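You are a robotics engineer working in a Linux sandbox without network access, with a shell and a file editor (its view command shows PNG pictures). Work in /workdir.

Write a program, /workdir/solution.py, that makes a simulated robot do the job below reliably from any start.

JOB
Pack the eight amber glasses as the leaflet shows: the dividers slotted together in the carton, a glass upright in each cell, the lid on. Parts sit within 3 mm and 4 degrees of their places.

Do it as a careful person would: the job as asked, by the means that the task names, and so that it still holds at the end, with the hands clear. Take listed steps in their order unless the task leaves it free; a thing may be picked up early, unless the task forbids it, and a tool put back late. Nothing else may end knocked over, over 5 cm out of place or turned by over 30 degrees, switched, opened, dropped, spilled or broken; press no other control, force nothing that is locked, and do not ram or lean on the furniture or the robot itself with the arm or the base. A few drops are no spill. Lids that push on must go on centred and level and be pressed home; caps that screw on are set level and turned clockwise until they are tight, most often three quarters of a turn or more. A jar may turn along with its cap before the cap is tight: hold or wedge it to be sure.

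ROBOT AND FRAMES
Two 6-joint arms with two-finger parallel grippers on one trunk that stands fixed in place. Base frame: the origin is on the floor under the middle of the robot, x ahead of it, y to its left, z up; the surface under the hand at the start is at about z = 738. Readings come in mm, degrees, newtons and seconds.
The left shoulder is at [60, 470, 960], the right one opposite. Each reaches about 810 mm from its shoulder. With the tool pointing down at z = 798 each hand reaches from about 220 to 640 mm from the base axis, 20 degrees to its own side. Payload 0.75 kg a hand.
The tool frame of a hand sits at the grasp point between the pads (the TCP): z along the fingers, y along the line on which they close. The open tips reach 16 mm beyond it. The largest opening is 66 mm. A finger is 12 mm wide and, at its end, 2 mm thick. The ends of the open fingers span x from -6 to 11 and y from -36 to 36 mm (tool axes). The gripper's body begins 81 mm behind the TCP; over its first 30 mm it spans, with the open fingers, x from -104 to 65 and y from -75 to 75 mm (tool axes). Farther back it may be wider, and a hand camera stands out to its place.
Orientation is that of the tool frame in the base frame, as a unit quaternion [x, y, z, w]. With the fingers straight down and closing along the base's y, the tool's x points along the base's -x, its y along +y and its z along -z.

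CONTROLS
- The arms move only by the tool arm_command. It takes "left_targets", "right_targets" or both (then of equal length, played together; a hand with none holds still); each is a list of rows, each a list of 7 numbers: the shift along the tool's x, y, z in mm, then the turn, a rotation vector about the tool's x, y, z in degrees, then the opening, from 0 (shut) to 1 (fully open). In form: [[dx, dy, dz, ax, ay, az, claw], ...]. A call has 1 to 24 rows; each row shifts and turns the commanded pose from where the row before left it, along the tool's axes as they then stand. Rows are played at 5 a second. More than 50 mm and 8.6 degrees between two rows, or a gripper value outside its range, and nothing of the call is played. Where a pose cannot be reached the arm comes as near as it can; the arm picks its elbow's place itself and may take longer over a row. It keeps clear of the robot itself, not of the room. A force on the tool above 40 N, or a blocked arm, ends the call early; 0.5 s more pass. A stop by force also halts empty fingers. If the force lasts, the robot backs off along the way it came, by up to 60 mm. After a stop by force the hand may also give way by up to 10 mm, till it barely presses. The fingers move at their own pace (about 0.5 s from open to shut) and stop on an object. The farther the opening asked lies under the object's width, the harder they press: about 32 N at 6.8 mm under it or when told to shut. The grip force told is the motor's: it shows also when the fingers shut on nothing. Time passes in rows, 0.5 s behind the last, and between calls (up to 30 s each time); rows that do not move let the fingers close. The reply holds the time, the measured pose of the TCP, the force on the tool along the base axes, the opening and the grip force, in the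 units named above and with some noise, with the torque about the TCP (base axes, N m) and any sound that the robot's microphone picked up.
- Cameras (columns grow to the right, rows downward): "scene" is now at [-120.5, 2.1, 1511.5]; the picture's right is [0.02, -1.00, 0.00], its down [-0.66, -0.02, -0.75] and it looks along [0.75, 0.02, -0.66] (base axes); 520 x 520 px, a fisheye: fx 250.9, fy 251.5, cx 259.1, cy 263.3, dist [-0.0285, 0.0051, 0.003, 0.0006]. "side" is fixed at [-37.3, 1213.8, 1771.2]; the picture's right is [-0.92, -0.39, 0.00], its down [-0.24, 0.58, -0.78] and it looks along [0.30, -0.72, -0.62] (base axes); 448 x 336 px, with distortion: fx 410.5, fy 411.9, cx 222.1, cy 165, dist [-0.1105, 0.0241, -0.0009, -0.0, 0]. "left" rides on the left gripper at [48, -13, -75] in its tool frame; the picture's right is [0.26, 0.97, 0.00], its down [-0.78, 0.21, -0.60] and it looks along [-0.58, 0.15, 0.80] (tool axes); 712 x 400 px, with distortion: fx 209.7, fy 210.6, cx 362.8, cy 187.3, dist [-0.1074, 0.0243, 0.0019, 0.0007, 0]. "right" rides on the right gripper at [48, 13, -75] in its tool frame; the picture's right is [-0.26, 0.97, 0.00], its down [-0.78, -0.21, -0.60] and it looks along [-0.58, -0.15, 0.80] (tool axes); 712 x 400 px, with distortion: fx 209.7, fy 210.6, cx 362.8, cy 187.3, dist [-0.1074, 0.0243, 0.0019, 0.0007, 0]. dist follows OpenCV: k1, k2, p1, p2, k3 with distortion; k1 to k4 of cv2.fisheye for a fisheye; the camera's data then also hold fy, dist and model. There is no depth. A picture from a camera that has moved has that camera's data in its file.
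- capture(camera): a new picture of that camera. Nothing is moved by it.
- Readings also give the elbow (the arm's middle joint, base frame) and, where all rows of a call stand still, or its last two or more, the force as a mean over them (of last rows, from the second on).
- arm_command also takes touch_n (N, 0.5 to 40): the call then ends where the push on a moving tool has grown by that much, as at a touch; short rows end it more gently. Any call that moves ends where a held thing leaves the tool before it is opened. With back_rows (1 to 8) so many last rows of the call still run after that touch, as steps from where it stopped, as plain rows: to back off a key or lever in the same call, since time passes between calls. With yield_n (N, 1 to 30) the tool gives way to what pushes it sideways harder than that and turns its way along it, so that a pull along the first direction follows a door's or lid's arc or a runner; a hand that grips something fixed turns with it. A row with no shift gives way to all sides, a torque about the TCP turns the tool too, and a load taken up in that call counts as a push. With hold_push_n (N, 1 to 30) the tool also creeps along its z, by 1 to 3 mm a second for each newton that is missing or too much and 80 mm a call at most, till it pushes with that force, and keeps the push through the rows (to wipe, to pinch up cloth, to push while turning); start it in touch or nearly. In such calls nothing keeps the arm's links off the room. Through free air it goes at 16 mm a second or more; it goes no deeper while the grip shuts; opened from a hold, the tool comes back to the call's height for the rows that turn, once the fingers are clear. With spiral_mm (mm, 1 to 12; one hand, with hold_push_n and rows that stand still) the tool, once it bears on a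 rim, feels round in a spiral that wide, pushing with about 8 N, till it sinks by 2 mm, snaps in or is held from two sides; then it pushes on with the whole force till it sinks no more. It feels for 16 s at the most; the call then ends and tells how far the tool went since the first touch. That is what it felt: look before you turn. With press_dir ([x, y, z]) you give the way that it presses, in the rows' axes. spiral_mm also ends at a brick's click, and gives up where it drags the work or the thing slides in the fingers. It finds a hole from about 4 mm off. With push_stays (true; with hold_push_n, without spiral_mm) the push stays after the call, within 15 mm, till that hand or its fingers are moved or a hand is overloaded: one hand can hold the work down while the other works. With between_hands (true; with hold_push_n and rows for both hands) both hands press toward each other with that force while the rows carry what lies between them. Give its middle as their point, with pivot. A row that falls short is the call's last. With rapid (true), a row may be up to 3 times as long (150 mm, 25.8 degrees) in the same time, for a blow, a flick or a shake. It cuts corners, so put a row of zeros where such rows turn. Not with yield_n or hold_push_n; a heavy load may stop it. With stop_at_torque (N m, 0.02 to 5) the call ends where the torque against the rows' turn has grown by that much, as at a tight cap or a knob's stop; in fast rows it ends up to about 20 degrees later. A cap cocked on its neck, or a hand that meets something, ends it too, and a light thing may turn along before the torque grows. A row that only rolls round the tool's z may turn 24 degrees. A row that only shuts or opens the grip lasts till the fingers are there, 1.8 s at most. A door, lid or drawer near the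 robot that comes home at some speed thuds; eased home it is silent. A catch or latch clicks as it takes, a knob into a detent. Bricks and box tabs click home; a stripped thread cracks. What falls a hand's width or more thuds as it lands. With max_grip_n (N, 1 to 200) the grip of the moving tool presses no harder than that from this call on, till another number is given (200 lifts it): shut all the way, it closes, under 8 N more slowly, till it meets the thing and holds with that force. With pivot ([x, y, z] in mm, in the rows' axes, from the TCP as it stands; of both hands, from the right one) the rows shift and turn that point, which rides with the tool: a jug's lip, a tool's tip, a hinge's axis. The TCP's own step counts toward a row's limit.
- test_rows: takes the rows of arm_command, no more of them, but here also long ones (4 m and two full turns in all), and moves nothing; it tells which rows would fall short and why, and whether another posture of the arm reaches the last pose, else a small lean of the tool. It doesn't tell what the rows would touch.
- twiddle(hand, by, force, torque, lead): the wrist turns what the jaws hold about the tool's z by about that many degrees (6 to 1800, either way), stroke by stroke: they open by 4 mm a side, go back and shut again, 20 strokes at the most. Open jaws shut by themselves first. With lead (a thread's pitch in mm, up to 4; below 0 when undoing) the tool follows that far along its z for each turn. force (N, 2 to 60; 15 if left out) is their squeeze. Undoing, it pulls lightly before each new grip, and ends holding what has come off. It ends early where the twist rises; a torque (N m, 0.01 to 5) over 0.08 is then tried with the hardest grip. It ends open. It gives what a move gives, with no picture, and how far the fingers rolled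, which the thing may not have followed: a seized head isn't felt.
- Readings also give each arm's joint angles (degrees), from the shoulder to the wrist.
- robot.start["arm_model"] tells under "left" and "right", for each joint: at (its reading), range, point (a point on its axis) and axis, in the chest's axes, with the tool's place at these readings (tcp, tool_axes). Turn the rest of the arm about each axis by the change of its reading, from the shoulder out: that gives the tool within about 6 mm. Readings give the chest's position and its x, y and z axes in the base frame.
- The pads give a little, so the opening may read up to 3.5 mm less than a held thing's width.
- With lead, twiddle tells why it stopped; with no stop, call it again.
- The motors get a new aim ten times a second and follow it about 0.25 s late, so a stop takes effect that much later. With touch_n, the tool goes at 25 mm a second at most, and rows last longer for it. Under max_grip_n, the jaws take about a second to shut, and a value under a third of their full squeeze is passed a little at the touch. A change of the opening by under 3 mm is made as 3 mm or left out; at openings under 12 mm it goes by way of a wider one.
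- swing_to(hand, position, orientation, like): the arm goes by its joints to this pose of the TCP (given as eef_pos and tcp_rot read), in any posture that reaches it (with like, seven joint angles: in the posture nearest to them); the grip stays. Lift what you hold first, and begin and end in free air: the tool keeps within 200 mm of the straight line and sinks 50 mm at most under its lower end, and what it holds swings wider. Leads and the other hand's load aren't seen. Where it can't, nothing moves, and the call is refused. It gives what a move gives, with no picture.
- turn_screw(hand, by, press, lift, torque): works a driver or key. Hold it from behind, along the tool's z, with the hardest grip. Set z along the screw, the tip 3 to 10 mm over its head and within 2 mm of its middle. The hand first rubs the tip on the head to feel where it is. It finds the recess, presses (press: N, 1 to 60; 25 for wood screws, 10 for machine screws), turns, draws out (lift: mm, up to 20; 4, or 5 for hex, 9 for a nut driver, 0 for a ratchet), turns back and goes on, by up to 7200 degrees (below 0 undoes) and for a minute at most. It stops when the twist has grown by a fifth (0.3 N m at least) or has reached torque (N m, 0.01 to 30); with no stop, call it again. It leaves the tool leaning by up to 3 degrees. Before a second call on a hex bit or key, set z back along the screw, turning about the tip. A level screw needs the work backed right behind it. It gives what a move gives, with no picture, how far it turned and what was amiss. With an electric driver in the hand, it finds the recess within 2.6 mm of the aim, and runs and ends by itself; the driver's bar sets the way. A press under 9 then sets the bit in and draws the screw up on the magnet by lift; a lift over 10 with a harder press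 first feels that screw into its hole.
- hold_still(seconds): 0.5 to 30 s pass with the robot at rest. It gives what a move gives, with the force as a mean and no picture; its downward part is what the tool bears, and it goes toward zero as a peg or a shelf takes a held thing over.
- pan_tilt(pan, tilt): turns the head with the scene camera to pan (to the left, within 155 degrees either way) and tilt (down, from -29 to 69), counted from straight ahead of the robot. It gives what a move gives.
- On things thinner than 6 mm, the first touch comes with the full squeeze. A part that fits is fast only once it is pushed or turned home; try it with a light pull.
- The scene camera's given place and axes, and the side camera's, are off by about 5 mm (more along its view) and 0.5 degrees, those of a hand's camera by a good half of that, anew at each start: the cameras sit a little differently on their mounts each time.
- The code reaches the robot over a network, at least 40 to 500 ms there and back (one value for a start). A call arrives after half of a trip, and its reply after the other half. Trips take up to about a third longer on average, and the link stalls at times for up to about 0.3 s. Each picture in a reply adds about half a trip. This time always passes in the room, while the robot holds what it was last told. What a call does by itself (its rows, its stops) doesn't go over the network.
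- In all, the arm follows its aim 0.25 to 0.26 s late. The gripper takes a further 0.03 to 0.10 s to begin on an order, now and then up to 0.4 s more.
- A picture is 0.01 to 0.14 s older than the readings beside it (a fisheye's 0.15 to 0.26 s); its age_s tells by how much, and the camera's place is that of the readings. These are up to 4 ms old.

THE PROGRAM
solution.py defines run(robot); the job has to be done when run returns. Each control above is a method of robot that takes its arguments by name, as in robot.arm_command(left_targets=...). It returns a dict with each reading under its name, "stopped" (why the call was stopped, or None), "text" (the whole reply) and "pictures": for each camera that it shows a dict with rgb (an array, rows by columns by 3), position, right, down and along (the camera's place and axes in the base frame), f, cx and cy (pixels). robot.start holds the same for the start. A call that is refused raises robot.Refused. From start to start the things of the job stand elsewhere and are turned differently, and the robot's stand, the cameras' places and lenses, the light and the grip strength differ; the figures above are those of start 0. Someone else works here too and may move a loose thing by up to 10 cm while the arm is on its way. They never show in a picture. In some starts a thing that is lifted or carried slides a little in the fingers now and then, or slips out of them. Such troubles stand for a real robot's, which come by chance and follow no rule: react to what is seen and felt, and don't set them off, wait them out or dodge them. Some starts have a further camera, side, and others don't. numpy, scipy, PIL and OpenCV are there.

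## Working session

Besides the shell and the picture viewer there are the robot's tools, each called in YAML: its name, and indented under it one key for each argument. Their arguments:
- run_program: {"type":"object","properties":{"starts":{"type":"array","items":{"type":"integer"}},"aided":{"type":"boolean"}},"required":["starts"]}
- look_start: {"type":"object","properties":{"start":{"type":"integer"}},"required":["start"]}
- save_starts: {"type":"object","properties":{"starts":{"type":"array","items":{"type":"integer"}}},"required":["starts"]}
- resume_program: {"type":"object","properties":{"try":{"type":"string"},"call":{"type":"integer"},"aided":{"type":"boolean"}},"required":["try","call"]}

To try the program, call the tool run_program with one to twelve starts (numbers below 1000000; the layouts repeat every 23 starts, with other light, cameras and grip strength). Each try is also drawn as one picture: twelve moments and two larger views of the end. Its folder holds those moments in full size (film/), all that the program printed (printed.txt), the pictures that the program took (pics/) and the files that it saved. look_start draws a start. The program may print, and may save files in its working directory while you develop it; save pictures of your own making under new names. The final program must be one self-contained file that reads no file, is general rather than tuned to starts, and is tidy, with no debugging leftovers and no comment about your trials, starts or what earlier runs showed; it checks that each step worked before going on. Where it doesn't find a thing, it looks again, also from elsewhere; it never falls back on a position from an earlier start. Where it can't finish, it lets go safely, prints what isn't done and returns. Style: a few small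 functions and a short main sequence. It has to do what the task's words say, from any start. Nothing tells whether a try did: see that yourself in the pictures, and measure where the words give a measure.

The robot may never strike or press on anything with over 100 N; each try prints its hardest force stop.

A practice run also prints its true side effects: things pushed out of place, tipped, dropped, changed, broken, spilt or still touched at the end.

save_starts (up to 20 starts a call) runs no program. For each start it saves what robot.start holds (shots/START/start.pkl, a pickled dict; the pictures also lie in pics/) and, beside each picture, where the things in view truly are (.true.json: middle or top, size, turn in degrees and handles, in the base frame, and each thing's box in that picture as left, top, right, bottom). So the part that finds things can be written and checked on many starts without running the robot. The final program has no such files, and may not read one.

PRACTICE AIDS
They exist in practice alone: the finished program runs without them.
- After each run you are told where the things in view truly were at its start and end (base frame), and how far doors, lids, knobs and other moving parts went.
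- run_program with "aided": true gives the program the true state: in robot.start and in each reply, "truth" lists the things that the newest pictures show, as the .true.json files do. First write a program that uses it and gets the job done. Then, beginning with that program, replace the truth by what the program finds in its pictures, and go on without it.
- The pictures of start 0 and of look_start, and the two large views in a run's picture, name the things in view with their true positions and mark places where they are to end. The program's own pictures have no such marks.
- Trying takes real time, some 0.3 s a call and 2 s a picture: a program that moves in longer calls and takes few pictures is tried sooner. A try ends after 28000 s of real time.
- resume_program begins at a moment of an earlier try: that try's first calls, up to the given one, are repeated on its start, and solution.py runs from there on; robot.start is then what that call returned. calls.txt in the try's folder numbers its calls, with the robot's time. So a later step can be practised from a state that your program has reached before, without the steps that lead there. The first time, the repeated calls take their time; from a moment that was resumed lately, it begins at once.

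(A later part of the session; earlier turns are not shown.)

```bash
cd /workdir && cat src/f_bench.py src/g_plan.py
```

```text
# ---------------------------------------------------------------- the things on the table

ON_ITS_SIDE = pose([0, 0, GLASS_FOOT - 0.5], rot_y(87.7 * DEG)) @ pose([0, 0, 0])
FACE_DOWN = pose([0, 0, 2], rot([90 * DEG, 0, 0]))
PLATFORM_EDGE = grid([205], range(-700, 700, 10), 840)


def resting_poses(shape):
    if shape is GLASS:
        return [pose()] + [flat(0, 0, yaw * DEG) @ ON_ITS_SIDE for yaw in range(0, 360, 20)]
    rest = FACE_DOWN if shape in (LONG, SHORT) else pose()
    return [flat(0, 0, yaw * DEG) @ rest for yaw in range(0, 180 if shape in (CARTON, LID) else 360, 6)]


def sliding(thing, shift):
    """The spread of a thing that has slid on what bears it, or between the pads that hold it."""
    held = thing.parent.shape is not None and ROBOT in thing.parent.shape.tones
    normal = np.abs(thing.local()[1 if held else 2, :3])
    turn = (normal + 0.3 * held) * min(1.2, (120 if held else 50) / thing.shape.radius)
    return shift * spread(1 - normal * (0.7 if held else 0.98), turn * [1, 1, thing.shape is not GLASS])


class Bench:
    """The robot, the things of the job, and the ways of looking for them."""

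    def __init__(self, robot):
        self.robot, self.belief, self.head, self.doubted = robot, Belief(), None, []
        self.arms = [Arm(robot, self.belief, side) for side in ("right", "left")]
        self.table = Frame(self.belief, None, pose([0, 0, TABLE_HEIGHT]), spread([0, 0, 9], 0))
        self.things = [Frame(self.belief, self.table, pose(), spread(0, 0), shape)
                       for shape in [CARTON, LID, BLOCK, LONG] + 3 * [SHORT] + 8 * [GLASS]]
        self.carton, self.lid, self.rack = self.things[:3]
        self.dividers, self.glasses = self.things[3:7], self.things[7:]
        for thing in self.things:
            thing.lost = True
        for divider, (_, place) in zip(self.dividers, RACKED):
            divider.attach(self.rack, spread([1.5, 0.5, 0.3], [1.5, 0.1, 0.4]), place)

    def get_ready(self):
        """Finds the hand cameras' places from the fingers, clears the view and turns the head to the table."""
        for arm in self.arms:
            view = View(self.robot.start["pictures"][arm.side], arm.camera)
            for finger in arm.fingers[::-arm.sign]:
                if view.match(finger)[0] > 0.7:
                    view.find(finger)
            self.park(arm)
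        self.robot.pan_tilt(pan=0, tilt=50)

    def aloft(self, T, height=CARRYING_HEIGHT):
        return raised(T, max(0, self.table.pose()[2, 3] + height - apply(T, PAD)[2]))

    def travel(self, arm, goal):
        arm.move(self.aloft(arm.tool.pose()), self.aloft(goal), goal)

    def park(self, arm):
        home = pose(arm.shoulder + [220, -30 * arm.sign, 110], DOWN)
        if not arm.in_step or norm((arm.tool.pose() - home)[:3, 3]) > 30:
            self.travel(arm, home)
        if not arm.in_step:
            arm.restate(home)

    def obstacles(self, but):
        return np.vstack([PLATFORM_EDGE] + [apply(thing.pose(), thing.shape.points[::2]) for thing in self.things
                                            if thing.known() and but not in thing.chain()])

    def look(self, arms, *wanted):
        """Measures what is near the hand cameras. The wanted things have to be among it."""
        found = set()
        for view in [arm.look() for arm in arms]:
            told = []  #DEV
            for thing in self.things:
                if thing.known() and (thing in wanted or norm(thing.seen_from(view.camera)[:3, 3])
                                      < 150 + 2.5 * thing.shape.radius):
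                    was = thing.seen_from(view.camera)  #DEV
                    if view.find(thing, sliding(thing, 8) if thing in wanted else None):
                        found.add(thing)
                    told += [f"{name(thing)} {view.support:.2f} {six(inv(was) @ thing.seen_from(view.camera))}" if thing in wanted else f"{name(thing)[0]}{view.support * 100:.0f}"]  #DEV
            log(" see", view.no, *told)  #DEV
        for thing in set(wanted) - found:
            thing.lost = True
            self.doubted.append((thing.shape, thing.pose()))
        if not found.issuperset(wanted):
            raise Trouble("a part is not where it should be")

    def locate(self, thing, view):
        """Searches a picture for a thing that stands or lies on the table."""
        members = [thing] + thing.contents()
        shape = group_shape(*[(m.shape, m.seen_from(thing)) for m in members]) if thing is self.rack else thing.shape
        table, tried = self.table.pose(), []

        def alike(a, b):
            return norm(apply(a, shape.middle) - apply(b, shape.middle)) < 0.6 * shape.radius and (
                thing in (self.carton, self.lid) or norm(untwist(inv(a) @ b)[3:]) < 35 * DEG)

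        def assume(T):
            thing.attach(self.table, spread(0.2, 0), inv(table) @ T)
            thing.loosen(sliding(thing, 10))

        for score, T in view.guesses(shape, [table @ rest for rest in resting_poses(thing.shape)]):
            if score < 0.7 or len(tried) == 4:
                break
            if not any(alike(T, other) for _, other in tried):
                assume(T)
                score += np.average([view.match(m)[0] for m in members], weights=[m.shape.radius ** 2 for m in members])
                score -= 0.2 * sum(s is thing.shape and alike(T, other) for s, other in self.doubted)
                tried.append((score - 0.15 * (lean(T) > 1), T))
        score, T = max(tried, key=lambda guess: guess[0], default=(0, None))
        log("locate", name(thing), [round(float(t[0]), 2) for t in tried], six(T) if tried else "")  #DEV
        thing.lost = score < 1.1
        if not thing.lost:
            assume(T)
            for member in members:
                view.find(member)

    def review(self):
        """Looks over the table, and searches for whatever is no longer where it was."""
        picture = self.robot.capture(camera="scene")["pictures"]["scene"]
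        self.head = self.head or Camera(self.belief, None, picture, spread([5, 5, 8], 0.5))
        view = View(picture, self.head)
        for thing in self.table.contents():
            if view.bare(apply(thing.pose(), thing.shape.samples(-8))) > (0.6 if thing.shape is GLASS else 0.3):
                log("gone", name(thing), six(thing.pose()))  #DEV
                thing.lost = True
            else:
                view.find(thing)
        for thing in self.things:
            if thing.lost:
                self.locate(thing, view)

    def search(self, things):
        """Looks for lost things with the hand cameras, from several places."""
        for arm in self.arms:
            for yaw in (55, 30, 5, -20):
                if all(thing.known() for thing in things) or self.load(arm):
                    break
                self.travel(arm, flat(*arm.shoulder[:2], arm.sign * yaw * DEG) @ grasp([420, 0, 1020], 10))
                self.look([arm])
                view = arm.look()
                for thing in self.things:
                    if thing.lost:
                        self.locate(thing, view)
            self.park(arm)

    def load(self, arm):
        return next((thing for thing in self.things if thing.parent is arm.tool and not thing.lost), None)
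# ---------------------------------------------------------------- planning

Handling = namedtuple("Handling", "grips turns width opening release force stops press")
HANDLING = {
    CARTON: Handling([grasp([x, y, 44], tilt) for x in (-80, -40, 0) for y in (-60.6, 60.6) for tilt in (0, 15, 30)],
                     turns=2, width=3, opening=26, release=26, force=32, stops=(), press=2),
    LONG: Handling([grasp([-28, 0, 38], tilt) for tilt in range(0, 50, 5)],
                   turns=2, width=3, opening=22, release=22, force=32, stops=(62, 47, 4), press=1.5),
    SHORT: Handling([grasp([-17, 0, 38], tilt) for tilt in range(0, 50, 5)],
                    turns=2, width=3, opening=22, release=22, force=32, stops=(62, 47, 18), press=2),
    GLASS: Handling([grasp([0, 0, 65], tilt) for tilt in (0, 10, 20, 28, 36, 44, 50, 56, 62)],
                    turns=24, width=41, opening=66, release=51, force=20, stops=(64, 6), press=1.5),
    LID: Handling([grasp([0, 0, 77], tilt) for tilt in range(0, 50, 5)],
                  turns=2, width=15, opening=50, release=50, force=32, stops=(41, 20), press=8),
}


class Carry(namedtuple("Carry", "cost arm thing grip base seat")):
    """An arm takes a thing by a grip and brings it to a seat on a base."""

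    def goal(self, height):
        return raised(self.base.pose() @ self.seat @ inv(self.thing.local()), height)

    def offset(self):
        return inv(self.seat) @ self.thing.seen_from(self.base)


def slant(grip):
    return np.pi - lean(grip)


def effort(bench, arm, T, opening, obstacles):
    """How awkward a tool pose is; infinite if it is out of reach or touches something."""
    margin = min(arm.margin(T), arm.margin(bench.aloft(T)))
    if margin < 0 or apply(T, arm.tool.shape.vertices)[:, 2].min() < bench.table.pose()[2, 3] + 10:
        return np.inf
    gap, q = arm.clearance(T, opening, obstacles), backward(pose(-arm.shoulder) @ T)
    return 8 / min(gap, 25) + 2 / (2 + margin / DEG) + 0.1 * (q[3] ** 2 + q[5] ** 2) if gap > 1.5 else np.inf


def approaches(bench, thing, T, holds, opening):
    """For each arm and grip, the best turns of it about the axis of a thing at T, with their effort."""
    obstacles, count = bench.obstacles(thing), HANDLING[thing.shape].turns
    for arm, grip in holds:
        turns = [(effort(bench, arm, T @ flat(0, 0, turn) @ grip, opening, obstacles), turn)
                 for turn in np.arange(count) * 2 * np.pi / count]
        yield [option for option in sorted(turns)[:5] if option[0] < np.inf]


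def plan_carries(bench, things, base, seat):
    """The easiest carry to the seat for each of these like things that has one."""
    how, target = HANDLING[things[0].shape], base.pose() @ seat
    held = [(arm, inv(things[0].local())) for arm in bench.arms if bench.load(arm) is things[0]]
    holds = held or list(itertools.product(bench.arms, how.grips))
    ends = list(approaches(bench, things[0], target, holds, how.release))
    holds, ends = list(itertools.compress(holds, ends)), [turns for turns in ends if turns]
    for thing in things[:1] if held else things:
        starts = [[(0, 0)]] if held else approaches(bench, thing, thing.pose(), holds, how.opening)
        carries = [Carry(a + b + 2 * slant(grip) ** 2, arm, thing, flat(0, 0, first) @ grip, base,
                         seat @ flat(0, 0, second - first))
                   for (arm, grip), start, end in zip(holds, starts, ends)
                   for (a, first), (b, second) in itertools.product(start, end)]
        for carry in sorted(carries, key=lambda c: c.cost):
            way = carry.arm.between(bench.aloft(thing.pose() @ carry.grip),
                                    bench.aloft(base.pose() @ carry.seat @ carry.grip), 80)
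            if min(carry.arm.margin(T) for T in way) > -3 * DEG:
                yield carry
                break


def plan_set_down(bench, thing, keep_free=np.zeros((0, 3))):
    """A carry to a free spot of the table that is easy to reach."""
    taken = np.vstack([bench.obstacles(thing), keep_free])[:, :2]
    room = norm(thing.shape.vertices[:, :2], axis=1).max() + 40
    spots = sorted(grid(range(280, 640, 30), range(-560, 300, 30))[:, :2], key=lambda spot: norm(spot - [350, 170]))
    for spot in spots:
        if norm(taken - spot, axis=1).min() > room and norm(spot - thing.pose()[:2, 3]) > 40:
            for carry in plan_carries(bench, [thing], bench.table, flat(*spot)):
                return carry
    return None


def best_carton_place(bench):
    """Where both arms can work in the carton with the least ado, and the glasses that stand there."""
    right, left = (arm.shoulder[:2] for arm in bench.arms)
    fixed = np.vstack([apply(thing.pose(), thing.shape.points[::6]) for thing in bench.things[1:7]])
    fixed, glasses = fixed * [1, 1, 0], [glass.pose()[:3, 3] * [1, 1, 0] for glass in bench.glasses]

    def gaps(T, points):
        return norm(np.maximum(np.abs(apply(inv(T), points)[:, :2]) - CARTON.vertices.max(0)[:2], 0), axis=1)

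    def strain(T):
        return (max(0, norm(T[:2, 3] - right) - 480) / 45) ** 2 + (max(0, norm(T[:2, 3] - left) - 560) / 110) ** 2

    options = [(strain(bench.carton.local()) - 2, None, [])]
    for x, y, yaw in itertools.product(range(300, 480, 15), range(-180, 60, 15), range(0, 180, 15)):
        T = flat(x, y, yaw * DEG)
        if apply(T, CARTON.vertices)[:, 0].min() > 240 and gaps(T, fixed).min() > 35:
            in_the_way = list(itertools.compress(bench.glasses, gaps(T, glasses) < 48))
            options.append((strain(T) + 0.8 * len(in_the_way), T, in_the_way))
    return min(options, key=lambda option: option[0])[1:]


def watching_pose(bench, arm, carry):
    """Where the free hand's camera sees a part over its seat from the side, clear of the other arm."""
    target, options = carry.base.pose() @ carry.seat, []
    busy = apply(bench.aloft(carry.goal(0)), [[0, 0, -90], [0, 0, -HAND]])
    for swing, tilt in itertools.product((0, -18, 18, -36, 36), (45, 40, 35, 30, 20)):
        T = flat(*target[:2, 3], bearing(target[:3, 3] - arm.shoulder) + swing * DEG) @ grasp([-205, 0, 0], tilt)
        T = bench.aloft(T)
        room = norm(busy - apply(T, [0, 0, -60]), axis=1).min()
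        facing = abs(target[:3, 1] @ T[:3, 2]) / np.sin(tilt * DEG) if carry.thing in bench.dividers else 0
        if arm.margin(T) > 0:
            options.append((min(room, 290) / 50 + min(facing, 0.7) * 2 + tilt / 40 - abs(swing) / 100, T))
    if not options:
        raise Trouble("the other hand cannot watch the carton")
    return max(options, key=lambda option: option[0])[1]
```

```bash
cd /workdir && cat src/h_handle.py src/i_job.py; cat dev.py build.py solution.py dry.py
```

```text
# ---------------------------------------------------------------- handling


def take(bench, carry):
    arm, thing, how = carry.arm, carry.thing, HANDLING[carry.thing.shape]
    arm.opening = FULL_OPENING
    bench.travel(arm, bench.aloft(thing.pose() @ carry.grip))
    thing.loosen(sliding(thing, 1))
    bench.look([arm], thing)
    arm.opening = how.opening
    arm.move(raised(thing.pose() @ carry.grip, 60), raised(thing.pose() @ carry.grip, 30), step=20)
    bench.look([arm], thing)
    arm.settle(raised(thing.pose() @ carry.grip, 28), within=2.5)
    arm.move(thing.pose() @ carry.grip, step=8)
    arm.settle(thing.pose() @ carry.grip, within=1)
    log("at", six(inv(carry.grip) @ arm.tool.seen_from(thing)))  #DEV
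    arm.grip(0, max_grip_n=how.force)
    log("grip", arm.width)  #DEV
    if not arm.holds(how.width):
        arm.grip(how.opening)
        thing.loosen(sliding(thing, 8))
        raise Trouble("the fingers missed a part")
    disturb(bench, thing.parent)
    thing.attach(arm.tool, spread(1, [1.5, 1.5, thing.shape is not GLASS]))
    arm.move(raised(arm.tool.pose(), 24), step=8, free=False)


def disturb(bench, base):
    """Allows for the slight shifts of a rack or carton, and of the dividers in it, that a touch causes."""
    if base is not bench.table:
        base.loosen(sliding(base, 0.6))
        for divider in set(base.contents()) & set(bench.dividers):
            divider.loosen(spread([0.4, 0.4, 0.05], [0.6, 0.03, 0.2]))


def check_load(bench, carry, eyes):
    if not carry.arm.holds(HANDLING[carry.thing.shape].width):
        raise Trouble("a part slipped from the fingers")
    carry.thing.loosen(sliding(carry.thing, 0.8))
    bench.look(eyes, *[frame for frame in (carry.base, carry.thing) if frame.shape])
    log("offset", six(carry.offset()))  #DEV


def line_up(bench, carry, eyes, height):
    for _ in range(4):
        carry.arm.settle(carry.goal(height), carry.thing.local()[:3, 3])
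        check_load(bench, carry, eyes)
        if norm(carry.offset()[:2, 3]) < 1 and lean(carry.offset()) < 1.5 * DEG:
            break


def feed_in(bench, carry, eyes):
    """Lowers a part into the carton stop by stop; false if it catches on the way."""
    first, *stops = HANDLING[carry.thing.shape].stops
    line_up(bench, carry, eyes, first)
    for height in stops:
        carry.arm.move(carry.goal(height), step=5, free=False)
        disturb(bench, carry.base)
        check_load(bench, carry, eyes)
        if carry.offset()[2, 3] > height + 3 or lean(carry.offset()) > 3 * DEG:
            return False
    if carry.thing.shape in (GLASS, LONG):
        carry.arm.settle(carry.goal(stops[-1] - 1), carry.thing.local()[:3, 3], within=0.8)
    return True


def release(bench, carry):
    arm, thing, how = carry.arm, carry.thing, HANDLING[carry.thing.shape]
    arm.move(carry.goal(-how.press), step=3, free=False)
    log("down", six(carry.offset()))  #DEV
    miss = untwist(carry.offset())
    miss *= [1, 1, 0, 0, 0, 1] if miss[2] < 2 else 1
    thing.attach(carry.base, spread(0.3, 0.2) if thing.shape in (GLASS, CARTON) else spread(1, [2, 1, 0]),
                 carry.seat @ twist(miss))
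    thing.loosen(sliding(thing, 2))
    disturb(bench, carry.base)
    if thing.shape is LONG:
        arm.grip(8)
    arm.grip(how.release)
    arm.move(raised(arm.tool.pose(), 30), step=8)
    arm.opening = FULL_OPENING
    arm.move(bench.aloft(arm.tool.pose(), 140))


def put(bench, carry):
    arm, eyes = carry.arm, [carry.arm]
    bench.travel(arm, bench.aloft(carry.goal(0)))
    if carry.base is bench.carton:
        helper = next(other for other in bench.arms if other is not arm)
        bench.travel(helper, watching_pose(bench, helper, carry))
        eyes = [helper, arm]
    check_load(bench, carry, eyes)
    if carry.base is bench.table:
        arm.move(carry.goal(12), step=15)
        check_load(bench, carry, eyes)
    elif not any(feed_in(bench, carry, eyes) for _ in range(4)):
        raise Trouble("a part keeps catching on its way in")
    release(bench, carry)
    bench.look(eyes, carry.thing)
    log("END", six(carry.offset()), truth(bench, carry))  #DEV


def move_part(bench, carry):
    log("== CARRY", name(carry.thing), carry.arm.side, f"cost {carry.cost:.1f} slant {slant(carry.grip) / DEG:.0f}", carry.thing.pose()[:2, 3], (carry.base.pose() @ carry.seat)[:2, 3])  #DEV
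    for arm in bench.arms:
        if arm is not carry.arm:
            bench.park(arm)
    if not bench.load(carry.arm):
        take(bench, carry)
    put(bench, carry)


def recover(bench):
    """Brings both hands clear after a trouble; what one still holds stays in it."""
    for arm in bench.arms:
        load = bench.load(arm)
        if load and not arm.holds(HANDLING[load.shape].width):
            load.lost = True
        arm.move(bench.aloft(arm.tool.pose()), step=12)
    for arm in bench.arms:
        bench.park(arm)
# ---------------------------------------------------------------- the job

TOLERANCE = 2.4
LONG_SEAT, LID_SEAT = flat(0, 0, z=FLOOR), flat(0, 0, z=27.3)
SHORT_SEATS = [flat(x, 0, 90 * DEG, FLOOR) for x in (0, PITCH, -PITCH)]


def miss(bench, thing, seat):
    """How far a thing is from a seat in the carton, with each degree counted as 0.7 mm."""
    if thing.lost or thing.parent is not bench.carton:
        return np.inf
    offset = inv(seat) @ thing.local()
    turn = 0 if thing.shape is GLASS else abs(wrap(bearing(offset[:, 0]), np.pi))
    return max(norm(apply(offset, thing.shape.middle) - thing.shape.middle), 0.7 * max(lean(offset), turn) / DEG)


def cells(bench):
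    """The glasses' seats, row by row, those farthest from the left arm first."""
    x, y, _ = np.where(apply(inv(bench.carton.pose()), bench.arms[1].shoulder) > 0, PITCH, -PITCH)
    return [flat(x * column, y * row, z=FLOOR) for row in (-0.5, 0.5) for column in (-1.5, -0.5, 0.5, 1.5)]


def survey(bench):
    """Finds all things, and lets each hand's camera measure the carton from two sides."""
    bench.search(bench.things)
    if not all(thing.known() for thing in bench.things):
        raise Trouble("not all parts are in sight")
    for arm in bench.arms:
        for swing, tilt, back in ((-20, 10, 170), (20, 25, 220)):
            place = bench.carton.pose()[:3, 3]
            bench.travel(arm, flat(*place[:2], bearing(place - arm.shoulder) + swing * DEG, place[2])
                         @ grasp([-max(back, norm((place - arm.shoulder)[:2]) - 510), 0, 230], tilt))
            bench.look([arm], bench.carton)
        bench.park(arm)
    return True


def bring_carton(bench):
    """Moves the carton to where both arms reach into it; true if it stands there already."""
    place, in_the_way = best_carton_place(bench)
    if place is None:
        return True
    if in_the_way:
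        footprint = apply(place, grid(range(-140, 141, 20), range(-80, 81, 20)))
        carries = filter(None, (plan_set_down(bench, glass, footprint) for glass in in_the_way))
    else:
        carries = plan_carries(bench, [bench.carton], bench.table, place)
    move_part(bench, first(carries))
    return False


def fill(bench, things, seat):
    """Brings one of the things to a seat in the carton; true if one is seen to sit there already."""
    nearest = min(things, key=lambda thing: miss(bench, thing, seat))
    if miss(bench, nearest, seat) < TOLERANCE:
        return True
    loose = [thing for thing in things if thing.known() and thing.parent is not bench.carton]
    loose = [nearest] if miss(bench, nearest, seat) < 25 else sorted(loose, key=lambda t: t.parent.shape is None or t.parent is bench.rack)
    if not loose:
        bench.search(things)
        return False
    carries = sorted(plan_carries(bench, loose, bench.carton, seat), key=lambda c: c.cost - 4 * slant(c.grip) ** 2)
    if not carries and nearest.shape is GLASS:
        carries = filter(None, (plan_set_down(bench, glass) for glass in loose))
    move_part(bench, first(carries))
    return miss(bench, min(things, key=lambda thing: miss(bench, thing, seat)), seat) < TOLERANCE


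def first(carries):
    for carry in carries:
        return carry
    raise Trouble("no arm can reach a part or its place")


def see_through(bench, step, *arguments):
    """Repeats a step, with a fresh look each time, until it reports that it is done."""
    for _ in range(7):
        try:
            bench.review()
            if step(bench, *arguments):
                return
        except Trouble as trouble:
            print(f"Trying again: {trouble}.")
            log("TROUBLE", trouble)  #DEV
            raise  #DEV
            recover(bench)
    raise Trouble("too many tries")


def run(robot):
    bench = Bench(robot)
    bench.get_ready()
    see_through(bench, survey)
    see_through(bench, bring_carton)
    see_through(bench, fill, bench.dividers[:1], LONG_SEAT)
    for seat in SHORT_SEATS:
        see_through(bench, fill, bench.dividers[1:], seat)
    for seat in cells(bench):
        see_through(bench, fill, bench.glasses, seat)
    see_through(bench, fill, [bench.lid], LID_SEAT)
    for arm in bench.arms:
        bench.park(arm)
"""Development wrapper: logs calls, saves overlays of every match."""
import re,os,pickle,time,cv2,numpy as np,builtins
np.set_printoptions(precision=1,suppress=True,linewidth=200)
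class S: pass
def log(*a):
    print(f'[{S.n}|{S.pic}]',re.sub(r'\[ ','[',re.sub(r' +',' ',re.sub(r'(?<![0-9])0\.(?=[0-9])','.',' '.join(map(str,a))))).replace('-0. ','0 ').replace('. ',' ').replace(' ]',']'),file=S.f);S.f.flush()
builtins.log=log
class Rec:
    def __init__(s,robot,core,out='.'):
        s.r=robot;s.start=robot.start;s.Refused=robot.Refused;s.calls=[];S.n=0;S.pic=0;S.f=open(out+'/log.txt','w');S.out=out;S.views=[];S.rec=s;S.core=core
        os.makedirs(out+'/dbg',exist_ok=True);s.truth=robot.start.get('truth')
        V=core.View
        if not hasattr(V,'m0'):
            V.m0=V.match;V.i0=V.__init__
            def init(v,*a):
                V.i0(v,*a);flush();v.no=S.pic;v.tr=[];S.views.append(v)
            def match(v,t,*a,**k):
                v.trace=None;r=V.m0(v,t,*a,**k)
                if v.trace is not None: v.tr.append((v.trace,r[0],name(t)))
                return r
            V.__init__=init;V.match=match
    def __getattr__(s,k):
        def f(**kw):
            S.n+=1
            try: r=getattr(s.r,k)(**kw)
            except s.Refused as e:
                s.calls.append((k,kw,str(e)));log('REFUSED',k,e);raise
            if k=='capture': S.pic+=1
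            if r.get('truth'): s.truth=r['truth']
            q=dict(r);q['pictures']={c:{**p,'rgb':cv2.imencode('.png',p['rgb'])[1]} for c,p in (r.get('pictures') or {}).items()}
            s.calls.append((k,kw,q))
            odd=[l for l in r['text'].split('\n') if not l.startswith(('t:','left_','right_','chest','head','right joints','left joints'))]
            if odd and k!='capture': log('TEXT',odd,r.get('stopped'))
            return r
        return f
    def close(s):
        flush();pickle.dump((s.start,s.calls),open(S.out+'/calls.pkl','wb'))
def name(t):
    for n in('CARTON','LID','GLASS','LONG','SHORT','BLOCK'):
        if t.shape is getattr(S.core,n): return n.lower()
    return 'finger'
builtins.name=name
def flush():
    for v in S.views:
        im=cv2.resize(v.lens['rgb'][...,::-1],None,fx=2,fy=2,interpolation=cv2.INTER_CUBIC);hand=im.shape[1]==1424
        if hand: im=cv2.rotate(im,cv2.ROTATE_180)
        for (px,h),su,nm in v.tr:
            P=(px+.5)*2
            if hand: P=np.array(im.shape[1::-1])-P
            for p,k in zip(P,h): im[int(p[1])-1:int(p[1])+1,int(p[0])-1:int(p[0])+1]=(0,255,0) if k>.25 else (255,0,255)
            cv2.putText(im,f'{su:.2f}'[1:],tuple(P.mean(0).astype(int)),0,.5,(255,255,0),1)
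        cv2.imwrite(f'{S.out}/dbg/{v.no:03d}.jpg',im,[cv2.IMWRITE_JPEG_QUALITY,92])
    S.views=[]
def six(T):
    return (S.core.untwist(T)*[1,1,1,57.3,57.3,57.3]).round(1)
builtins.six=six

NAMES=dict(carton='glassware carton',lid='carton lid',long='long divider',short='short divider',glass='amber glass')
def truth(bench,carry):
    c=S.core;T=S.rec.truth or [];C=[t for t in T if t['name']=='glassware carton']
    L=[t for t in T if t['name']==NAMES[name(carry.thing)]]
    if not L or not C: return ''
    B=c.flat(0,0,0,C[0]['centre'][2]-30)
    if carry.base is bench.carton:
        y=c.bearing(bench.carton.pose()[:,0]);B=c.flat(*C[0]['centre'][:2],y+c.wrap(C[0]['yaw']*c.DEG-y,np.pi),C[0]['centre'][2]-30)
    e=[(c.apply(c.inv(B@carry.seat),t['centre'])-carry.thing.shape.middle,t.get('tilt')) for t in L]
    return 'TRUE %s %s'%min(e,key=lambda e:np.linalg.norm(e[0]))
builtins.truth=truth
import glob,sys
src='\n\n'.join(open(f).read() for f in sorted(glob.glob('/workdir/src/*.py')))
open('/workdir/core.py','w').write(src)
if 'final' in sys.argv:
    open('/workdir/solution.py','w').write(''.join(l for l in src.splitlines(True) if '#DEV' not in l))
import sys,importlib,traceback; sys.path.insert(0,'/workdir')
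def run(robot):
    for m in('core','dev','x1','x2','x3'): sys.modules.pop(m,None)
    import core,dev
    x=importlib.import_module(open('/workdir/which').read().strip())
    r=dev.Rec(robot,core)
    try: x.run(r)
    except Exception: print(traceback.format_exc()[-600:]);log(traceback.format_exc())
    r.close()
"""Replays a recorded run's replies (as long as the calls are of the same kind)."""
import sys,os,time,core,dev
from t9 import load
class Fake:
    class Refused(Exception): pass
    def __init__(s,path): s.start,s.calls=load(path);s.i=0;s.n=int(sys.argv[2]) if len(sys.argv)>2 else len(s.calls)
    def __getattr__(s,k):
        def f(**kw):
            j=s.i
            if k=='capture':
                while j<s.n and s.calls[j][0]!='capture': j+=1
                if j>=s.n or s.calls[j][1]!=kw: raise SystemExit(f'replay ends at {j}')
                s.i=j+1;return s.calls[j][2]
            while j<s.n and s.calls[j][0]!='capture': j+=1
            while s.calls[j-1][0]=='capture': j-=1
            return s.calls[j-1][2]
        return f
os.makedirs('/tmp/dry',exist_ok=True)
r=dev.Rec(Fake(sys.argv[1]),core,'/tmp/dry')
try: core.run(r)
finally: dev.flush()
```

```bash
cd /workdir && ls runs runs/014_start0 | head -60; head -150 runs/014_start0/log.txt | cut -c1-200
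```

```text
runs:
003_start14
004_start8
005_start13
006_start10
006_start13
006_start18
006_start2
007_start10
007_start13
008_start2
009_start2
010_start2
011_start0
012_start3
012_start30
013_start10
013_start14
013_start18
013_start7
014_start0

runs/014_start0:
calls.pkl
calls.txt
dbg
film
film.png
log.txt
pics
printed.txt
solution.py
[6|1] locate carton [1.81, 1.47, .9, .88] [516.9 -61.5 740 0 0 42]
[6|1] locate lid [1.9, .96] [498.1 -483 736.6 0 0 0]
[6|1] locate block [1.41, 1.14, 1.05, .95] [507.2 -284.2 737.6 0 0 -6]
[6|1] locate glass [2.02, 2.04, 2.02, 1.99] [332 12.9 736.5 0 0 0]
[6|1] locate glass [2.03, 2.01, 1.99, 2.05] [492.5 127.5 736.3 0 0 0]
[6|1] locate glass [2.03, 1.99, 2.0, 2.02] [404.6 311 736.1 0 0 0]
[6|1] locate glass [2.02, 1.99, 2.0, 1.43] [607.2 196.3 735.9 0 0 0]
[6|1] locate glass [2.0, 1.99, 1.87, 1.42] [500.2 311 735.9 0 0 0]
[6|1] locate glass [1.99, 1.86, 1.46, 1.35] [630.1 123.7 735.7 0 0 0]
[6|1] locate glass [1.86, 1.46, 1.64, 1.77] [637.8 288.1 735.7 0 0 0]
[6|1] locate glass [1.45, 1.87, 1.22, 1.35] [756.2 299.5 735.7 0 0 0]
[8|2]  see 2 carton .67 [17.7 3.7 6.9 -1.6 -1.7 .3] l89 l65
[10|3]  see 3 carton .70 [-.7 1.2 -2.4 .1 .4 .2] l89 b69 l80
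[13|4]  see 4 carton .74 [-1.8 1.8 7.8 -.3 2.2 2.1]
[15|5]  see 5 carton .73 [-3.9 -2 .5 -.1 .4 .1]
[17|6] == CARRY glass left cost .8 slant 0 [330.9 19.2] [340 160.]
[19|7]  see 7 c82 glass .79 [-1.4 1 -.1 -.1 0 0]
[21|8]  see 8 c77 glass .80 [-.7 .5 -.2 -.1 0 0]
[22|8] at [.1 .2 -.4 -.3 0 -.3]
[23|8] grip 41.3
[26|9]  see 9 c72 glass .69 [-.3 .3 0 -.5 -.2 0]
[26|9] offset [2.5 1.3 121.4 -.8 -.4 .7]
[28|10]  see 10 c75 glass .48 [-.1 0 -.1 .3 .5 0] g72 g88
[28|10] offset [-1.6 -.9 10.5 .2 .6 -.2]
[29|10] down [.8 .4 -.1 .3 -.1 -.2]
[33|11]  see 11 c71 glass .79 [0 .5 .1 0 0 0]
[33|11] END [.9 .7 0 0 0 -.2] TRUE [.8 2.9 -.1] 0
[34|12] == CARRY carton right cost .9 slant 0 [522.3 -53.7] [315 -60.]
[37|13]  see 13 carton .56 [1 -.2 1.2 .1 -.1 0] l90 b62 l82 s67 s59 s81
[39|14]  see 14 carton .45 [-.3 -.3 .3 0 -.1 0] l0 b61 l68 s84 s73 s74
[42|14] at [.1 0 1.7 -.1 -.1 0]
[43|14] grip 3.0
[46|15]  see 15 carton .40 [-.1 -1.4 5.7 -2.5 0 .2] l0 b84 l0 s71
[46|15] offset [.7 -.7 150.4 -2.6 -.3 .1]
[48|16]  see 16 carton .37 [0 0 -1.4 .6 0 -.2] l0 b65 l0 s0 s0 s52
[48|16] offset [-2 -.8 8 .9 .6 .2]
[49|16] down [1.2 -3.9 6 -.7 -.5 -.1]
[53|17]  see 17 carton .57 [-.7 1.5 -4 -.1 .8 .1] l0 b84 l0 s0 s0 s72
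[53|17] END [.9 -2 5.4 -.6 -.1 -.1] TRUE [4 -3 .1] 0
[55|19] == CARRY long right cost 1.3 slant 0 [497 -320.] [315.6 -59.8]
[57|20]  see 20 c0 l81 b69 long .58 [-.2 -.1 0 -.1 0 -.1] s67 s73 s76
[59|21]  see 21 c0 l84 b60 long .52 [0 .2 0 -.1 0 .1] s69 s61 s68
[60|21] at [0 -.1 -.2 -.1 0 -.2]
[61|21] grip 2.9
[66|23]  see 22 carton .81 [1.1 1 -2.8 .6 -.1 0] long .52 [-.8 .8 1.8 -.1 .3 .1]
[66|23]  see 23 carton .59 [.5 -.6 -1.2 .1 -.1 -.1] l0 long .57 [-.1 -.4 -.2 0 -.1 .1]
[66|23] offset [-2 1.8 139.7 -.2 .2 .4]
[74|25]  see 24 carton .79 [-.1 -.1 -.1 .1 .1 0] long .62 [-.2 .1 -.9 0 .2 0]
[74|25]  see 25 carton .61 [-.1 .2 -1.5 0 0 -.1] l0 b75 long .47 [.1 0 0 .2 .1 0] s0 s0
[74|25] offset [-.8 -.1 60.7 .2 .5 .3]
[77|27]  see 26 carton .80 [0 -.2 -.1 .1 0 0] long .55 [-.2 0 .6 0 .5 -.1]
[77|27]  see 27 carton .59 [0 .3 -.1 -.1 .1 -.1] l0 b0 long .47 [0 -.1 -.2 0 -.1 0] s0 s0
[77|27] offset [-.8 -.5 47.3 .3 .6 -.1]
[80|29]  see 28 carton .79 [.2 -.2 -.1 0 0 0] long .58 [.3 .3 -.6 .2 -.8 0]
[80|29]  see 29 carton .48 [.1 -.1 -1.1 .1 -.1 0] l0 b0 long .55 [.3 -.1 .1 .2 .1 .1] s0 s0 s0
[80|29] offset [1 -.9 4.3 .2 -.6 -.3]
[83|29] down [-.4 1 -1.3 -.1 -.1 .1]
[89|31]  see 30 c80 long .58 [.7 -.5 -.2 -1.2 0 .4]
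[89|31]  see 31 c59 l0 b77 long .60 [-.6 -.7 -.6 .6 .2 -.3]
[89|31] END [-.3 -.1 -.8 -.6 .2 .2] TRUE [0 2 -.5] 1
[90|32] == CARRY short right cost 2.4 slant 10 [508 -224.6] [315.9 -58.3]
[93|33]  see 33 c0 l89 b70 l0 s76 s68 short .64 [.3 -.4 -.1 -.5 0 -.3]
[95|34]  see 34 c0 l91 b55 l0 s48 s67 short .54 [-.2 .3 0 .3 0 .1]
[96|34] at [-.4 .4 -.6 .2 .1 0]
[97|34] grip 2.9
[103|36]  see 35 carton .68 [.8 -4.3 -1.2 -.4 .1 0] l60 short .63 [-2.8 .8 1 -.2 -.3 -.2] g0 g0
[103|36]  see 36 carton .55 [1 -1.2 -1.3 .1 0 .1] l51 short .33 [.6 -.3 0 .5 .2 -.1]
[103|36] offset [-1.9 2.2 137.3 .7 -.1 -.1]
[108|38]  see 37 carton .61 [-.2 -.2 0 0 .1 0] l62 short .62 [.3 0 .8 0 -.4 0] g0 g0
[108|38]  see 38 carton .48 [.2 -.3 -.7 .1 0 0] l68 short .31 [-.2 .1 0 0 0 0]
[108|38] offset [.3 -.1 63 .1 -.2 .1]
[111|40]  see 39 carton .63 [-.1 -.2 0 0 0 0] l58 short .46 [.7 0 .5 0 -.6 0] g0 g0
[111|40]  see 40 carton .46 [-.4 .3 -.3 0 0 .1] l81 l64 short .32 [-.1 0 0 0 0 0]
[111|40] offset [1 -.3 47.5 -.1 -.6 .3]
[114|42]  see 41 carton .61 [.2 -.2 0 0 0 0] l51 short .47 [0 0 -.6 0 .4 0] g0 g0
[114|42]  see 42 carton .49 [.4 .3 0 .1 0 .1] l83 l68 short .39 [-.1 -.1 -.1 0 -.1 -.1]
[114|42] offset [-.3 -.1 17.8 -.1 0 0]
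[115|42] down [-.4 0 -.1 -.1 -.1 -.3]
[120|44]  see 43 c64 l58 short .50 [.1 1.1 -.4 -1.1 .1 .2] g0 g0
[120|44]  see 44 c48 l69 short .64 [1 -1 -.6 .6 .2 .1]
[120|44] END [.8 .2 -1 -.5 .3 0] TRUE [0 1 -.5] 0
[121|45] == CARRY short right cost 2.4 slant 10 [503.4 -255.7] [316.5 2.8]
[125|46]  see 46 c0 l87 b75 l0 s69 short .67 [-.1 -.1 0 -.4 0 -.2]
[127|47]  see 47 c0 l78 b63 l0 s62 short .54 [-.1 .1 0 .2 0 .1] s0
[129|47] at [0 -.1 -.5 .2 -.2 0]
[130|47] grip 2.9
[136|49]  see 48 carton .66 [.3 -.3 -.8 -.1 -.1 0] l65 short .59 [-1 .7 .7 -.1 -.3 -.2] g58 g0 g0
[136|49]  see 49 carton .61 [.2 -.5 -1 0 -.1 0] l64 short .40 [.3 -.6 0 .5 .2 -.1] s75
[136|49] offset [-5.4 .7 139.8 .4 .4 .4]
[142|51]  see 50 carton .58 [.1 -.1 -.1 0 0 0] l62 short .61 [.2 .2 -1.1 0 .8 .1] g58 g0 g0
[142|51]  see 51 carton .42 [0 .1 -.2 0 0 .1] l72 short .38 [-.1 -.1 -.1 .1 -.5 0] s56 g70
[142|51] offset [.2 1 62.3 -.3 0 .1]
[150|53]  see 52 carton .64 [.1 -.1 0 0 0 0] l71 short .71 [-.1 0 -.1 0 .8 0] g61 g0 g0
[150|53]  see 53 carton .45 [.2 .1 0 .1 0 0] l72 short .31 [0 -.1 -.1 .1 -.7 -.1] s64 g72
[150|53] offset [.6 .6 62.1 .2 -.1 .1]
[153|55]  see 54 carton .60 [.2 -.1 0 0 0 -.1] l54 short .63 [.6 0 .6 0 .2 0] g61 g0 g0
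[153|55]  see 55 carton .53 [.5 -.1 .1 0 0 .2] l75 short .37 [-.6 0 -.1 0 -.2 -.1] s52 g75
[153|55] offset [-.4 -1.2 47 -.2 .1 -.2]
[156|57]  see 56 carton .62 [-.1 .2 0 0 0 -.2] l56 short .45 [.4 0 -.1 0 -.1 0] g61 g0 g0
[156|57]  see 57 carton .45 [.5 .4 0 0 0 .3] l75 short .37 [0 -.1 0 .1 -.1 0] s63 g61
[156|57] offset [-.1 -1.4 16.8 -.3 0 -.1]
[157|57] down [-.4 -.9 -1.2 -.2 0 .2]
[162|59]  see 58 c69 l75 short .69 [0 -.3 .1 .3 0 0] g62 g0 g0
[162|59]  see 59 c55 l71 short .83 [-.2 -2.1 .4 -3.8 -.1 .6] s74
[162|59] END [-.6 -3.2 .5 -3.5 -.1 .7] TRUE [-2 0 -.5] 0
[163|60] == CARRY short left cost 2.5 slant 15 [315.5 -.7] [316.2 2.6]
[167|61]  see 61 c52 l64 short .68 [-.3 1.2 .1 .2 .1 -.1] s82
[169|62]  see 62 c39 l65 short .65 [-.1 -.1 -.1 0 .3 0] s56 g80
[171|62] at [.2 .6 .9 0 -.1 .2]
[172|62] grip 2.9
[178|64]  see 63 carton .64 [0 .4 0 .1 0 .2] l0 b0 l82 s0 short .65 [1.1 -.3 -.5 .3 -.3 .1]
[178|64]  see 64 carton .56 [-.3 .4 -.1 .1 0 -.3] l58 short .45 [-.5 .7 -.3 0 -.6 -.5] s87
[178|64] offset [-.3 3.3 139.6 .5 -.3 -.2]
[185|66]  see 65 carton .60 [0 .1 .1 0 0 0] l0 b0 l80 s0 short .72 [-.4 -.1 -.9 0 1 0]
[185|66]  see 66 carton .48 [-.7 .2 .1 .1 .1 -.2] l65 short .36 [.1 .1 .1 0 .2 .1] s65
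[185|66] offset [-.9 .5 61.2 .3 1.1 -.1]
[193|68]  see 67 carton .60 [0 0 0 0 0 0.] l0 b0 l78 s0 short .82 [.2 0 -.2 0 0 0]
[193|68]  see 68 carton .46 [-.1 .2 0 .1 0 -.1] l67 short .37 [0 0 0 0 .1 0] s59
[193|68] offset [.3 1.2 61 .1 .1 .1]
[201|70]  see 69 carton .61 [0 0 0 0 0 0.] l0 b0 l76 s0 short .79 [.3 0 0 0 -.1 0]
[201|70]  see 70 carton .48 [-.3 .2 -.1 0 0 0] l63 short .34 [-.1 .1 0 0 0 0] s64
[201|70] offset [.5 .1 63.1 -.1 -.3 0]
[204|72]  see 71 carton .61 [.1 .1 0 0 0 .1] l0 b0 l82 s0 short .74 [.5 0 .3 0 .1 0]
[204|72]  see 72 carton .48 [-.5 .1 -.2 0 0 -.1] l60 short .36 [-.1 .1 -.1 0 -.1 0] s61
[204|72] offset [0 1.6 46.6 0 .1 .2]
[207|74]  see 73 carton .62 [.1 .1 0 0 0 .2] l0 b0 l66 s0 short .38 [-.7 -.2 -1.6 0 -.3 0]
[207|74]  see 74 carton .43 [1.1 .1 .1 -.1 0 -.1] l65 short .60 [.1 .1 0 -.3 .2 .2] s72 g74
[207|74] offset [-.7 -.2 15.9 -.4 .2 .2]
[208|74] down [-.4 1.9 -3 .1 .2 .3]
[213|76]  see 75 c62 l0 b0 l79 s0 short .44 [.5 1.1 .3 -.8 .1 -.1]
[213|76] shifted short .63 .9 [-3.4 3 1.8 6 -.7 0]
[213|76]  see 76 c57 l62 short .90 [-3.3 2.7 1.1 5.6 -.2 .1] s91
[213|76] END [-3.2 5.8 1.4 4.6 -.1 .2] TRUE [0 1 -.5] 0
[214|77] == CARRY short right cost 2.4 slant 10 [311.8 8.3] [315 2.5]
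[218|78]  see 78 c60 l77 short .57 [1.4 -.5 0 -.3 -.1 -.3] s74
[220|79]  see 79 c49 l67 short .57 [0 -.1 -.5 -.4 .2 .1] s61 g68
[222|79] at [-.8 .2 .3 -.1 -.1 .1]
[223|79] grip 2.9
[229|81]  see 80 carton .68 [.8 1.6 -.7 .1 -.1 0] l69 short .61 [2.1 .5 -.1 -.1 -.3 -.1] g59 g0 g0
[229|81]  see 81 carton .59 [.9 .4 -.9 .1 -.1 .2] l59 short .37 [0 -.9 -.1 .4 -.1 -.3] s75
[229|81] offset [.9 -1.4 138.6 0 -.6 -.7]
[237|83]  see 82 carton .65 [.1 -.1 0 0 0 0] l68 short .64 [.4 .1 -.8 0 .6 0] g63 g0 g0
[237|83]  see 83 carton .41 [.3 .1 -.2 0 0 .1] l64 short .37 [-.1 0 -.1 .2 -.5 .1] s63 g73
[237|83] offset [-.9 -.1 61.4 -.1 .1 .1]
[240|85]  see 84 carton .66 [.1 -.1 0 0 0 -.1] l70 short .64 [.3 0 -.1 0 .3 0] g63 g0 g0
[240|85]  see 85 carton .53 [-.2 .2 -.1 0 0 .2] l68 short .39 [-.5 -.1 -.1 0 0 -.1] s65 g73
[240|85] offset [-.8 1.1 46.9 -.1 .5 -.1]
[243|87]  see 86 carton .65 [.2 -.1 0 0 0 -.2] l70 short .56 [.1 -.1 .7 0 -.3 0] g60 g0 g0
[243|87]  see 87 carton .45 [1.3 -.4 .4 0 0 .4] l70 short .41 [0 0 0 -.1 -.1 -.1] s54 g58
[243|87] offset [-.3 -.8 18.8 -.2 -.3 -.2]
```

```bash
cd /workdir; cat t9.py; cat t10.py; cat mont.py
```

```text
from t4 import *
import glob
def load(path):
    st,calls=pickle.load(open(path+'/calls.pkl','rb'))
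    for c in calls:
        if not isinstance(c[2],str):
            for p in c[2]['pictures'].values(): p['rgb']=cv2.imdecode(p['rgb'],1)
    return st,calls
if __name__=='__main__':
  D=[]
  for p in sorted(glob.glob('runs/013*')):
    st,calls=load(p);D.append((p[-3:],calls[7][2]['pictures']['scene'],st['truth']))
  for s in (0,2,21,3,5): 
    st=pickle.load(open(f'shots/{s}/start.pkl','rb'));import json
    d=json.load(open(f'shots/{s}/pics/000_scene.true.json'));D.append((s,st['pictures']['scene'],d if isinstance(d,list) else d['things']))
  RACK=group_shape((BLOCK,pose()),*RACKED)
  for s,pic,truth in D:
    b=Belief();table=Frame(b,None,pose([0,0,740]),spread([0,0,9],0));head=Camera(b,None,pic,spread([5,5,8],.5));v=View(pic,head);o=[];t0=time.time()
    for sh,nm,yaws,n in ((CARTON,'glassware carton',range(0,180,6),1),(LID,'carton lid',range(0,180,6),1),(RACK,'long divider',range(0,360,6),1),(GLASS,'amber glass',[0],9)):
      for i in range(n):
        g=v.guesses(sh,[table.pose()@flat(0,0,y*DEG) for y in yaws]);keep=[]
        for sc,T in g:
            if len(keep)<(3 if n==1 else 1) and all(norm(T[:3,3]-K[:3,3])>sh.radius or (sh is RACK and T[:,0]@K[:,0]<.8) for _,K in keep): keep.append((sc,T))
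        if not keep: continue
        f=Frame(b,table,pose(),spread(1,1),sh);r=[];sg=spread([8,8,.1],np.array([0,0,4*(n==1)]))
        for sc,T in keep:
            f.attach(table,sg,inv(table.pose())@T);r.append((v.match(f)[0],sc,f.anchor))
        su,sc,T=max(r,key=lambda r:r[0]+r[1]);f.attach(table,sg,T);v.find(f,.2)
        P=f.pose()@(RACKED[0][1] if sh is RACK else pose());e=min([P[:2,3]-t['centre'][:2] for t in truth if t['name']==nm],key=norm)
        o.append(' '.join(f'{sc:.2f}/{su:.2f}' for su,sc,_ in r).replace('0.','.')+f'({e[0]:.0f},{e[1]:.0f})')
    print(s,f'{time.time()-t0:.1f}s',*o,f"z {table.pose()[2,3]-truth[0]['centre'][2]+30:.1f}",sep=' | ')
"""Plans all layouts from the truth."""
from t4 import *
import json,builtins,core,dev
dev.S.core=core
for s in map(int,sys.argv[1:]) if sys.argv[1:] else range(23):
    r=R();r.start=pickle.load(open(f'shots/{s}/start.pkl','rb'));b=Bench(r);T={}
    import glob
    for f in glob.glob(f'shots/{s}/pics/*.true.json'):
        d=json.load(open(f))
        for t in (d if isinstance(d,list) else d['things']): T[t['name'],tuple(t['centre'])]=t
    of=lambda n:[flat(*t['centre'][:2],t['yaw']*DEG) for t in T.values() if t['name']==n]
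    z=spread(0,0);b.carton.attach(b.table,z,of('glassware carton')[0]);b.lid.attach(b.table,z,of('carton lid')[0]);b.rack.attach(b.table,z,of('long divider')[0]@flat(0,48))
    for g,P in zip(b.glasses,of('amber glass')): g.attach(b.table,z,P)
    o=[];t0=time.time()
    def mv(b,c):
        o.append(f"{name(c.thing)[0] if c.base is b.carton else name(c.thing)[0].upper()}{c.arm.side[0]}{slant(c.grip)/DEG:.0f}:{c.cost-2*slant(c.grip)**2:.1f}"+(f"({c.seat[0,3]:.0f},{c.seat[1,3]:.0f},{bearing(c.seat[:,0])/DEG:.0f})" if c.thing is b.carton else ''))
        if c.base is b.carton: c.thing.attach(c.arm.tool,z,inv(c.grip));watching_pose(b,[a for a in b.arms if a is not c.arm][0],c)
        c.thing.attach(c.base,z,c.seat)
    core.move_part=mv;b.review=lambda:0;builtins.log=lambda *a:0
    try:
        see_through(b,bring_carton);see_through(b,fill,b.dividers[:1],LONG_SEAT)
        for seat in SHORT_SEATS: see_through(b,fill,b.dividers[1:],seat)
        for seat in cells(b): see_through(b,fill,b.glasses,seat)
        see_through(b,fill,[b.lid],LID_SEAT)
    except Trouble as e: o.append('FAIL')
    print(s,f'{time.time()-t0:.0f}s',*o)
import cv2,numpy as np,sys
def mont(fs,out,cols=2,scale=1,rot=True):
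    ims=[]
    for f in fs:
        im=cv2.imread(f) if isinstance(f,str) else f
        if rot and im.shape[1]==712: im=cv2.rotate(im,cv2.ROTATE_180)
        if scale!=1: im=cv2.resize(im,None,fx=scale,fy=scale,interpolation=cv2.INTER_CUBIC if scale>1 else cv2.INTER_AREA)
        im=im.copy()
        if isinstance(f,str): cv2.putText(im,f.split('/')[-1],(5,15),0,0.5,(0,255,0),1)
        ims.append(im)
    h=max(i.shape[0] for i in ims);w=max(i.shape[1] for i in ims)
    ims=[np.pad(i,((0,h-i.shape[0]),(0,w-i.shape[1]),(0,0))) for i in ims]
    while len(ims)%cols: ims.append(np.zeros_like(ims[0]))
    cv2.imwrite(out,np.vstack([np.hstack(ims[i:i+cols]) for i in range(0,len(ims),cols)]))
if __name__=='__main__':
    mont(sys.argv[3:],'v/a.png',int(sys.argv[1]),float(sys.argv[2]))
```

```bash
cd /workdir && sed -n '150,400p' runs/014_start0/log.txt | grep -E "CARRY|END|TROUBLE|TEXT|shifted|gone|locate|down" | cut -c1-160; head -30 runs/014_start0/calls.txt | cut -c1-150; tail -12 runs/014_start0/log.txt | cut -c1-200
```

```text
[244|87] down [-1 .6 -.1 -.1 -.2 -.1]
[249|89] END [-.7 1 .7 -.4 .1 .1] TRUE [.1 1 -.5] 0
[250|90] == CARRY short right cost 1.7 slant 10 [499.6 -286.3] [314.5 -116.5]
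[286|106] down [-1 -.5 -3.1 -.3 .1 .1]
[291|108] END [1.3 .9 0 0 0 .6] TRUE [-1 1 -.5] 0
[292|109] == CARRY glass left cost 2.5 slant 36 [640.6 299.7] [343.6 -146]
[318|117] down [0 1.1 -1.2 .1 .2 .3]
[323|119] END [-1.7 2.1 -.6 0 0 .3] TRUE [-1.5 2.5 -.6] 0
[324|120] == CARRY glass right cost 2.0 slant 0 [342 -143.2] [343.7 -145.3]
[350|128] down [0 -1.3 .1 -.4 .1 -.1]
[355|130] END [-.1 -1.4 -.1 0 0 -.1] TRUE [.4 -.5 -.6] 0
[356|131] == CARRY glass left cost 2.0 slant 28 [627.3 134.2] [343.7 -85.8]
[383|139] down [1.8 -1 -.7 -.2 0 .2]
[388|141] END [.7 -1.1 -.3 0 0 .2] TRUE [1.5 -.6 -.6] 0
[389|142] == CARRY glass left cost 1.7 slant 20 [607.6 207.5] [343 -25.7]
[414|150] down [.5 .2 -.8 0 .1 .1]
[419|152] END [-.4 .4 -.3 0 0 .1] TRUE [.4 .6 -.7] 0
[420|153] == CARRY glass left cost 1.4 slant 0 [340.2 163.7] [342.3 33.7]
[446|161] down [.1 -.2 -1.6 .1 -.1 0]
[451|163] END [-.4 .4 -.1 0 0 0] TRUE [.6 .5 -.6] 0
[452|164] == CARRY glass left cost 2.3 slant 28 [485.7 136.6] [283.4 -146.2]
[480|172] down [-1.4 -.7 -.2 -.4 -.3 -.4]
[485|174] END [-1.6 -.2 -.1 0 0 -.4] TRUE [-1.6 0 -.6] 0
[486|175] == CARRY glass left cost 3.1 slant 36 [747.5 309.7] [283.1 -85.7]
[511|183] down [-.5 .6 -1.1 .1 -.1 -.2]
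[516|185] END [-.2 .9 -.3 0 0 -.2] TRUE [-.5 1.5 -.6] 0
[517|186] == CARRY glass left cost 1.5 slant 0 [492.4 318.4] [282.7 -25.4]
[545|194] down [.1 -.1 -.7 -.1 -.2 .1]
[550|196] END [-.4 -.1 .1 0 0 .1] TRUE [.2 .7 -.6] 0
[551|197] == CARRY glass left cost 1.4 slant 0 [399.4 318.3] [282.4 34.2]
[556|199] TROUBLE a part is not where it should be
1 3.9 s arm_command
2 4.8 s swing_to
3 7.7 s arm_command
4 8.6 s swing_to
5 9.9 s pan_tilt
6 10.1 s capture
7 41.2 s arm_command
8 41.4 s capture
9 45.3 s arm_command
10 45.5 s capture
11 50.5 s arm_command
12 54.6 s arm_command
13 54.8 s capture
14 58.6 s arm_command
15 58.8 s capture
16 62.9 s arm_command
17 63.1 s capture
18 68.2 s arm_command
19 68.4 s capture
20 70.6 s arm_command
21 70.8 s capture
22 72.8 s arm_command
23 74.8 s arm_command
24 76.5 s arm_command
25 79.0 s arm_command
26 79.2 s capture
27 82.0 s arm_command
28 82.2 s capture
29 84.5 s arm_command
30 85.8 s arm_command
 move_part(bench, first(carries))
 ~~~~~~~~~^^^^^^^^^^^^^^^^^^^^^^^
 File "/workdir/core.py", line 1123, in move_part
 take(bench, carry)
 ~~~~^^^^^^^^^^^^^^
 File "/workdir/core.py", line 1026, in take
 bench.look([arm], thing)
 ~~~~~~~~~~^^^^^^^^^^^^^^
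 File "/workdir/core.py", line 831, in look
 raise Trouble("a part is not where it should be")
core.Trouble: a part is not where it should be
```

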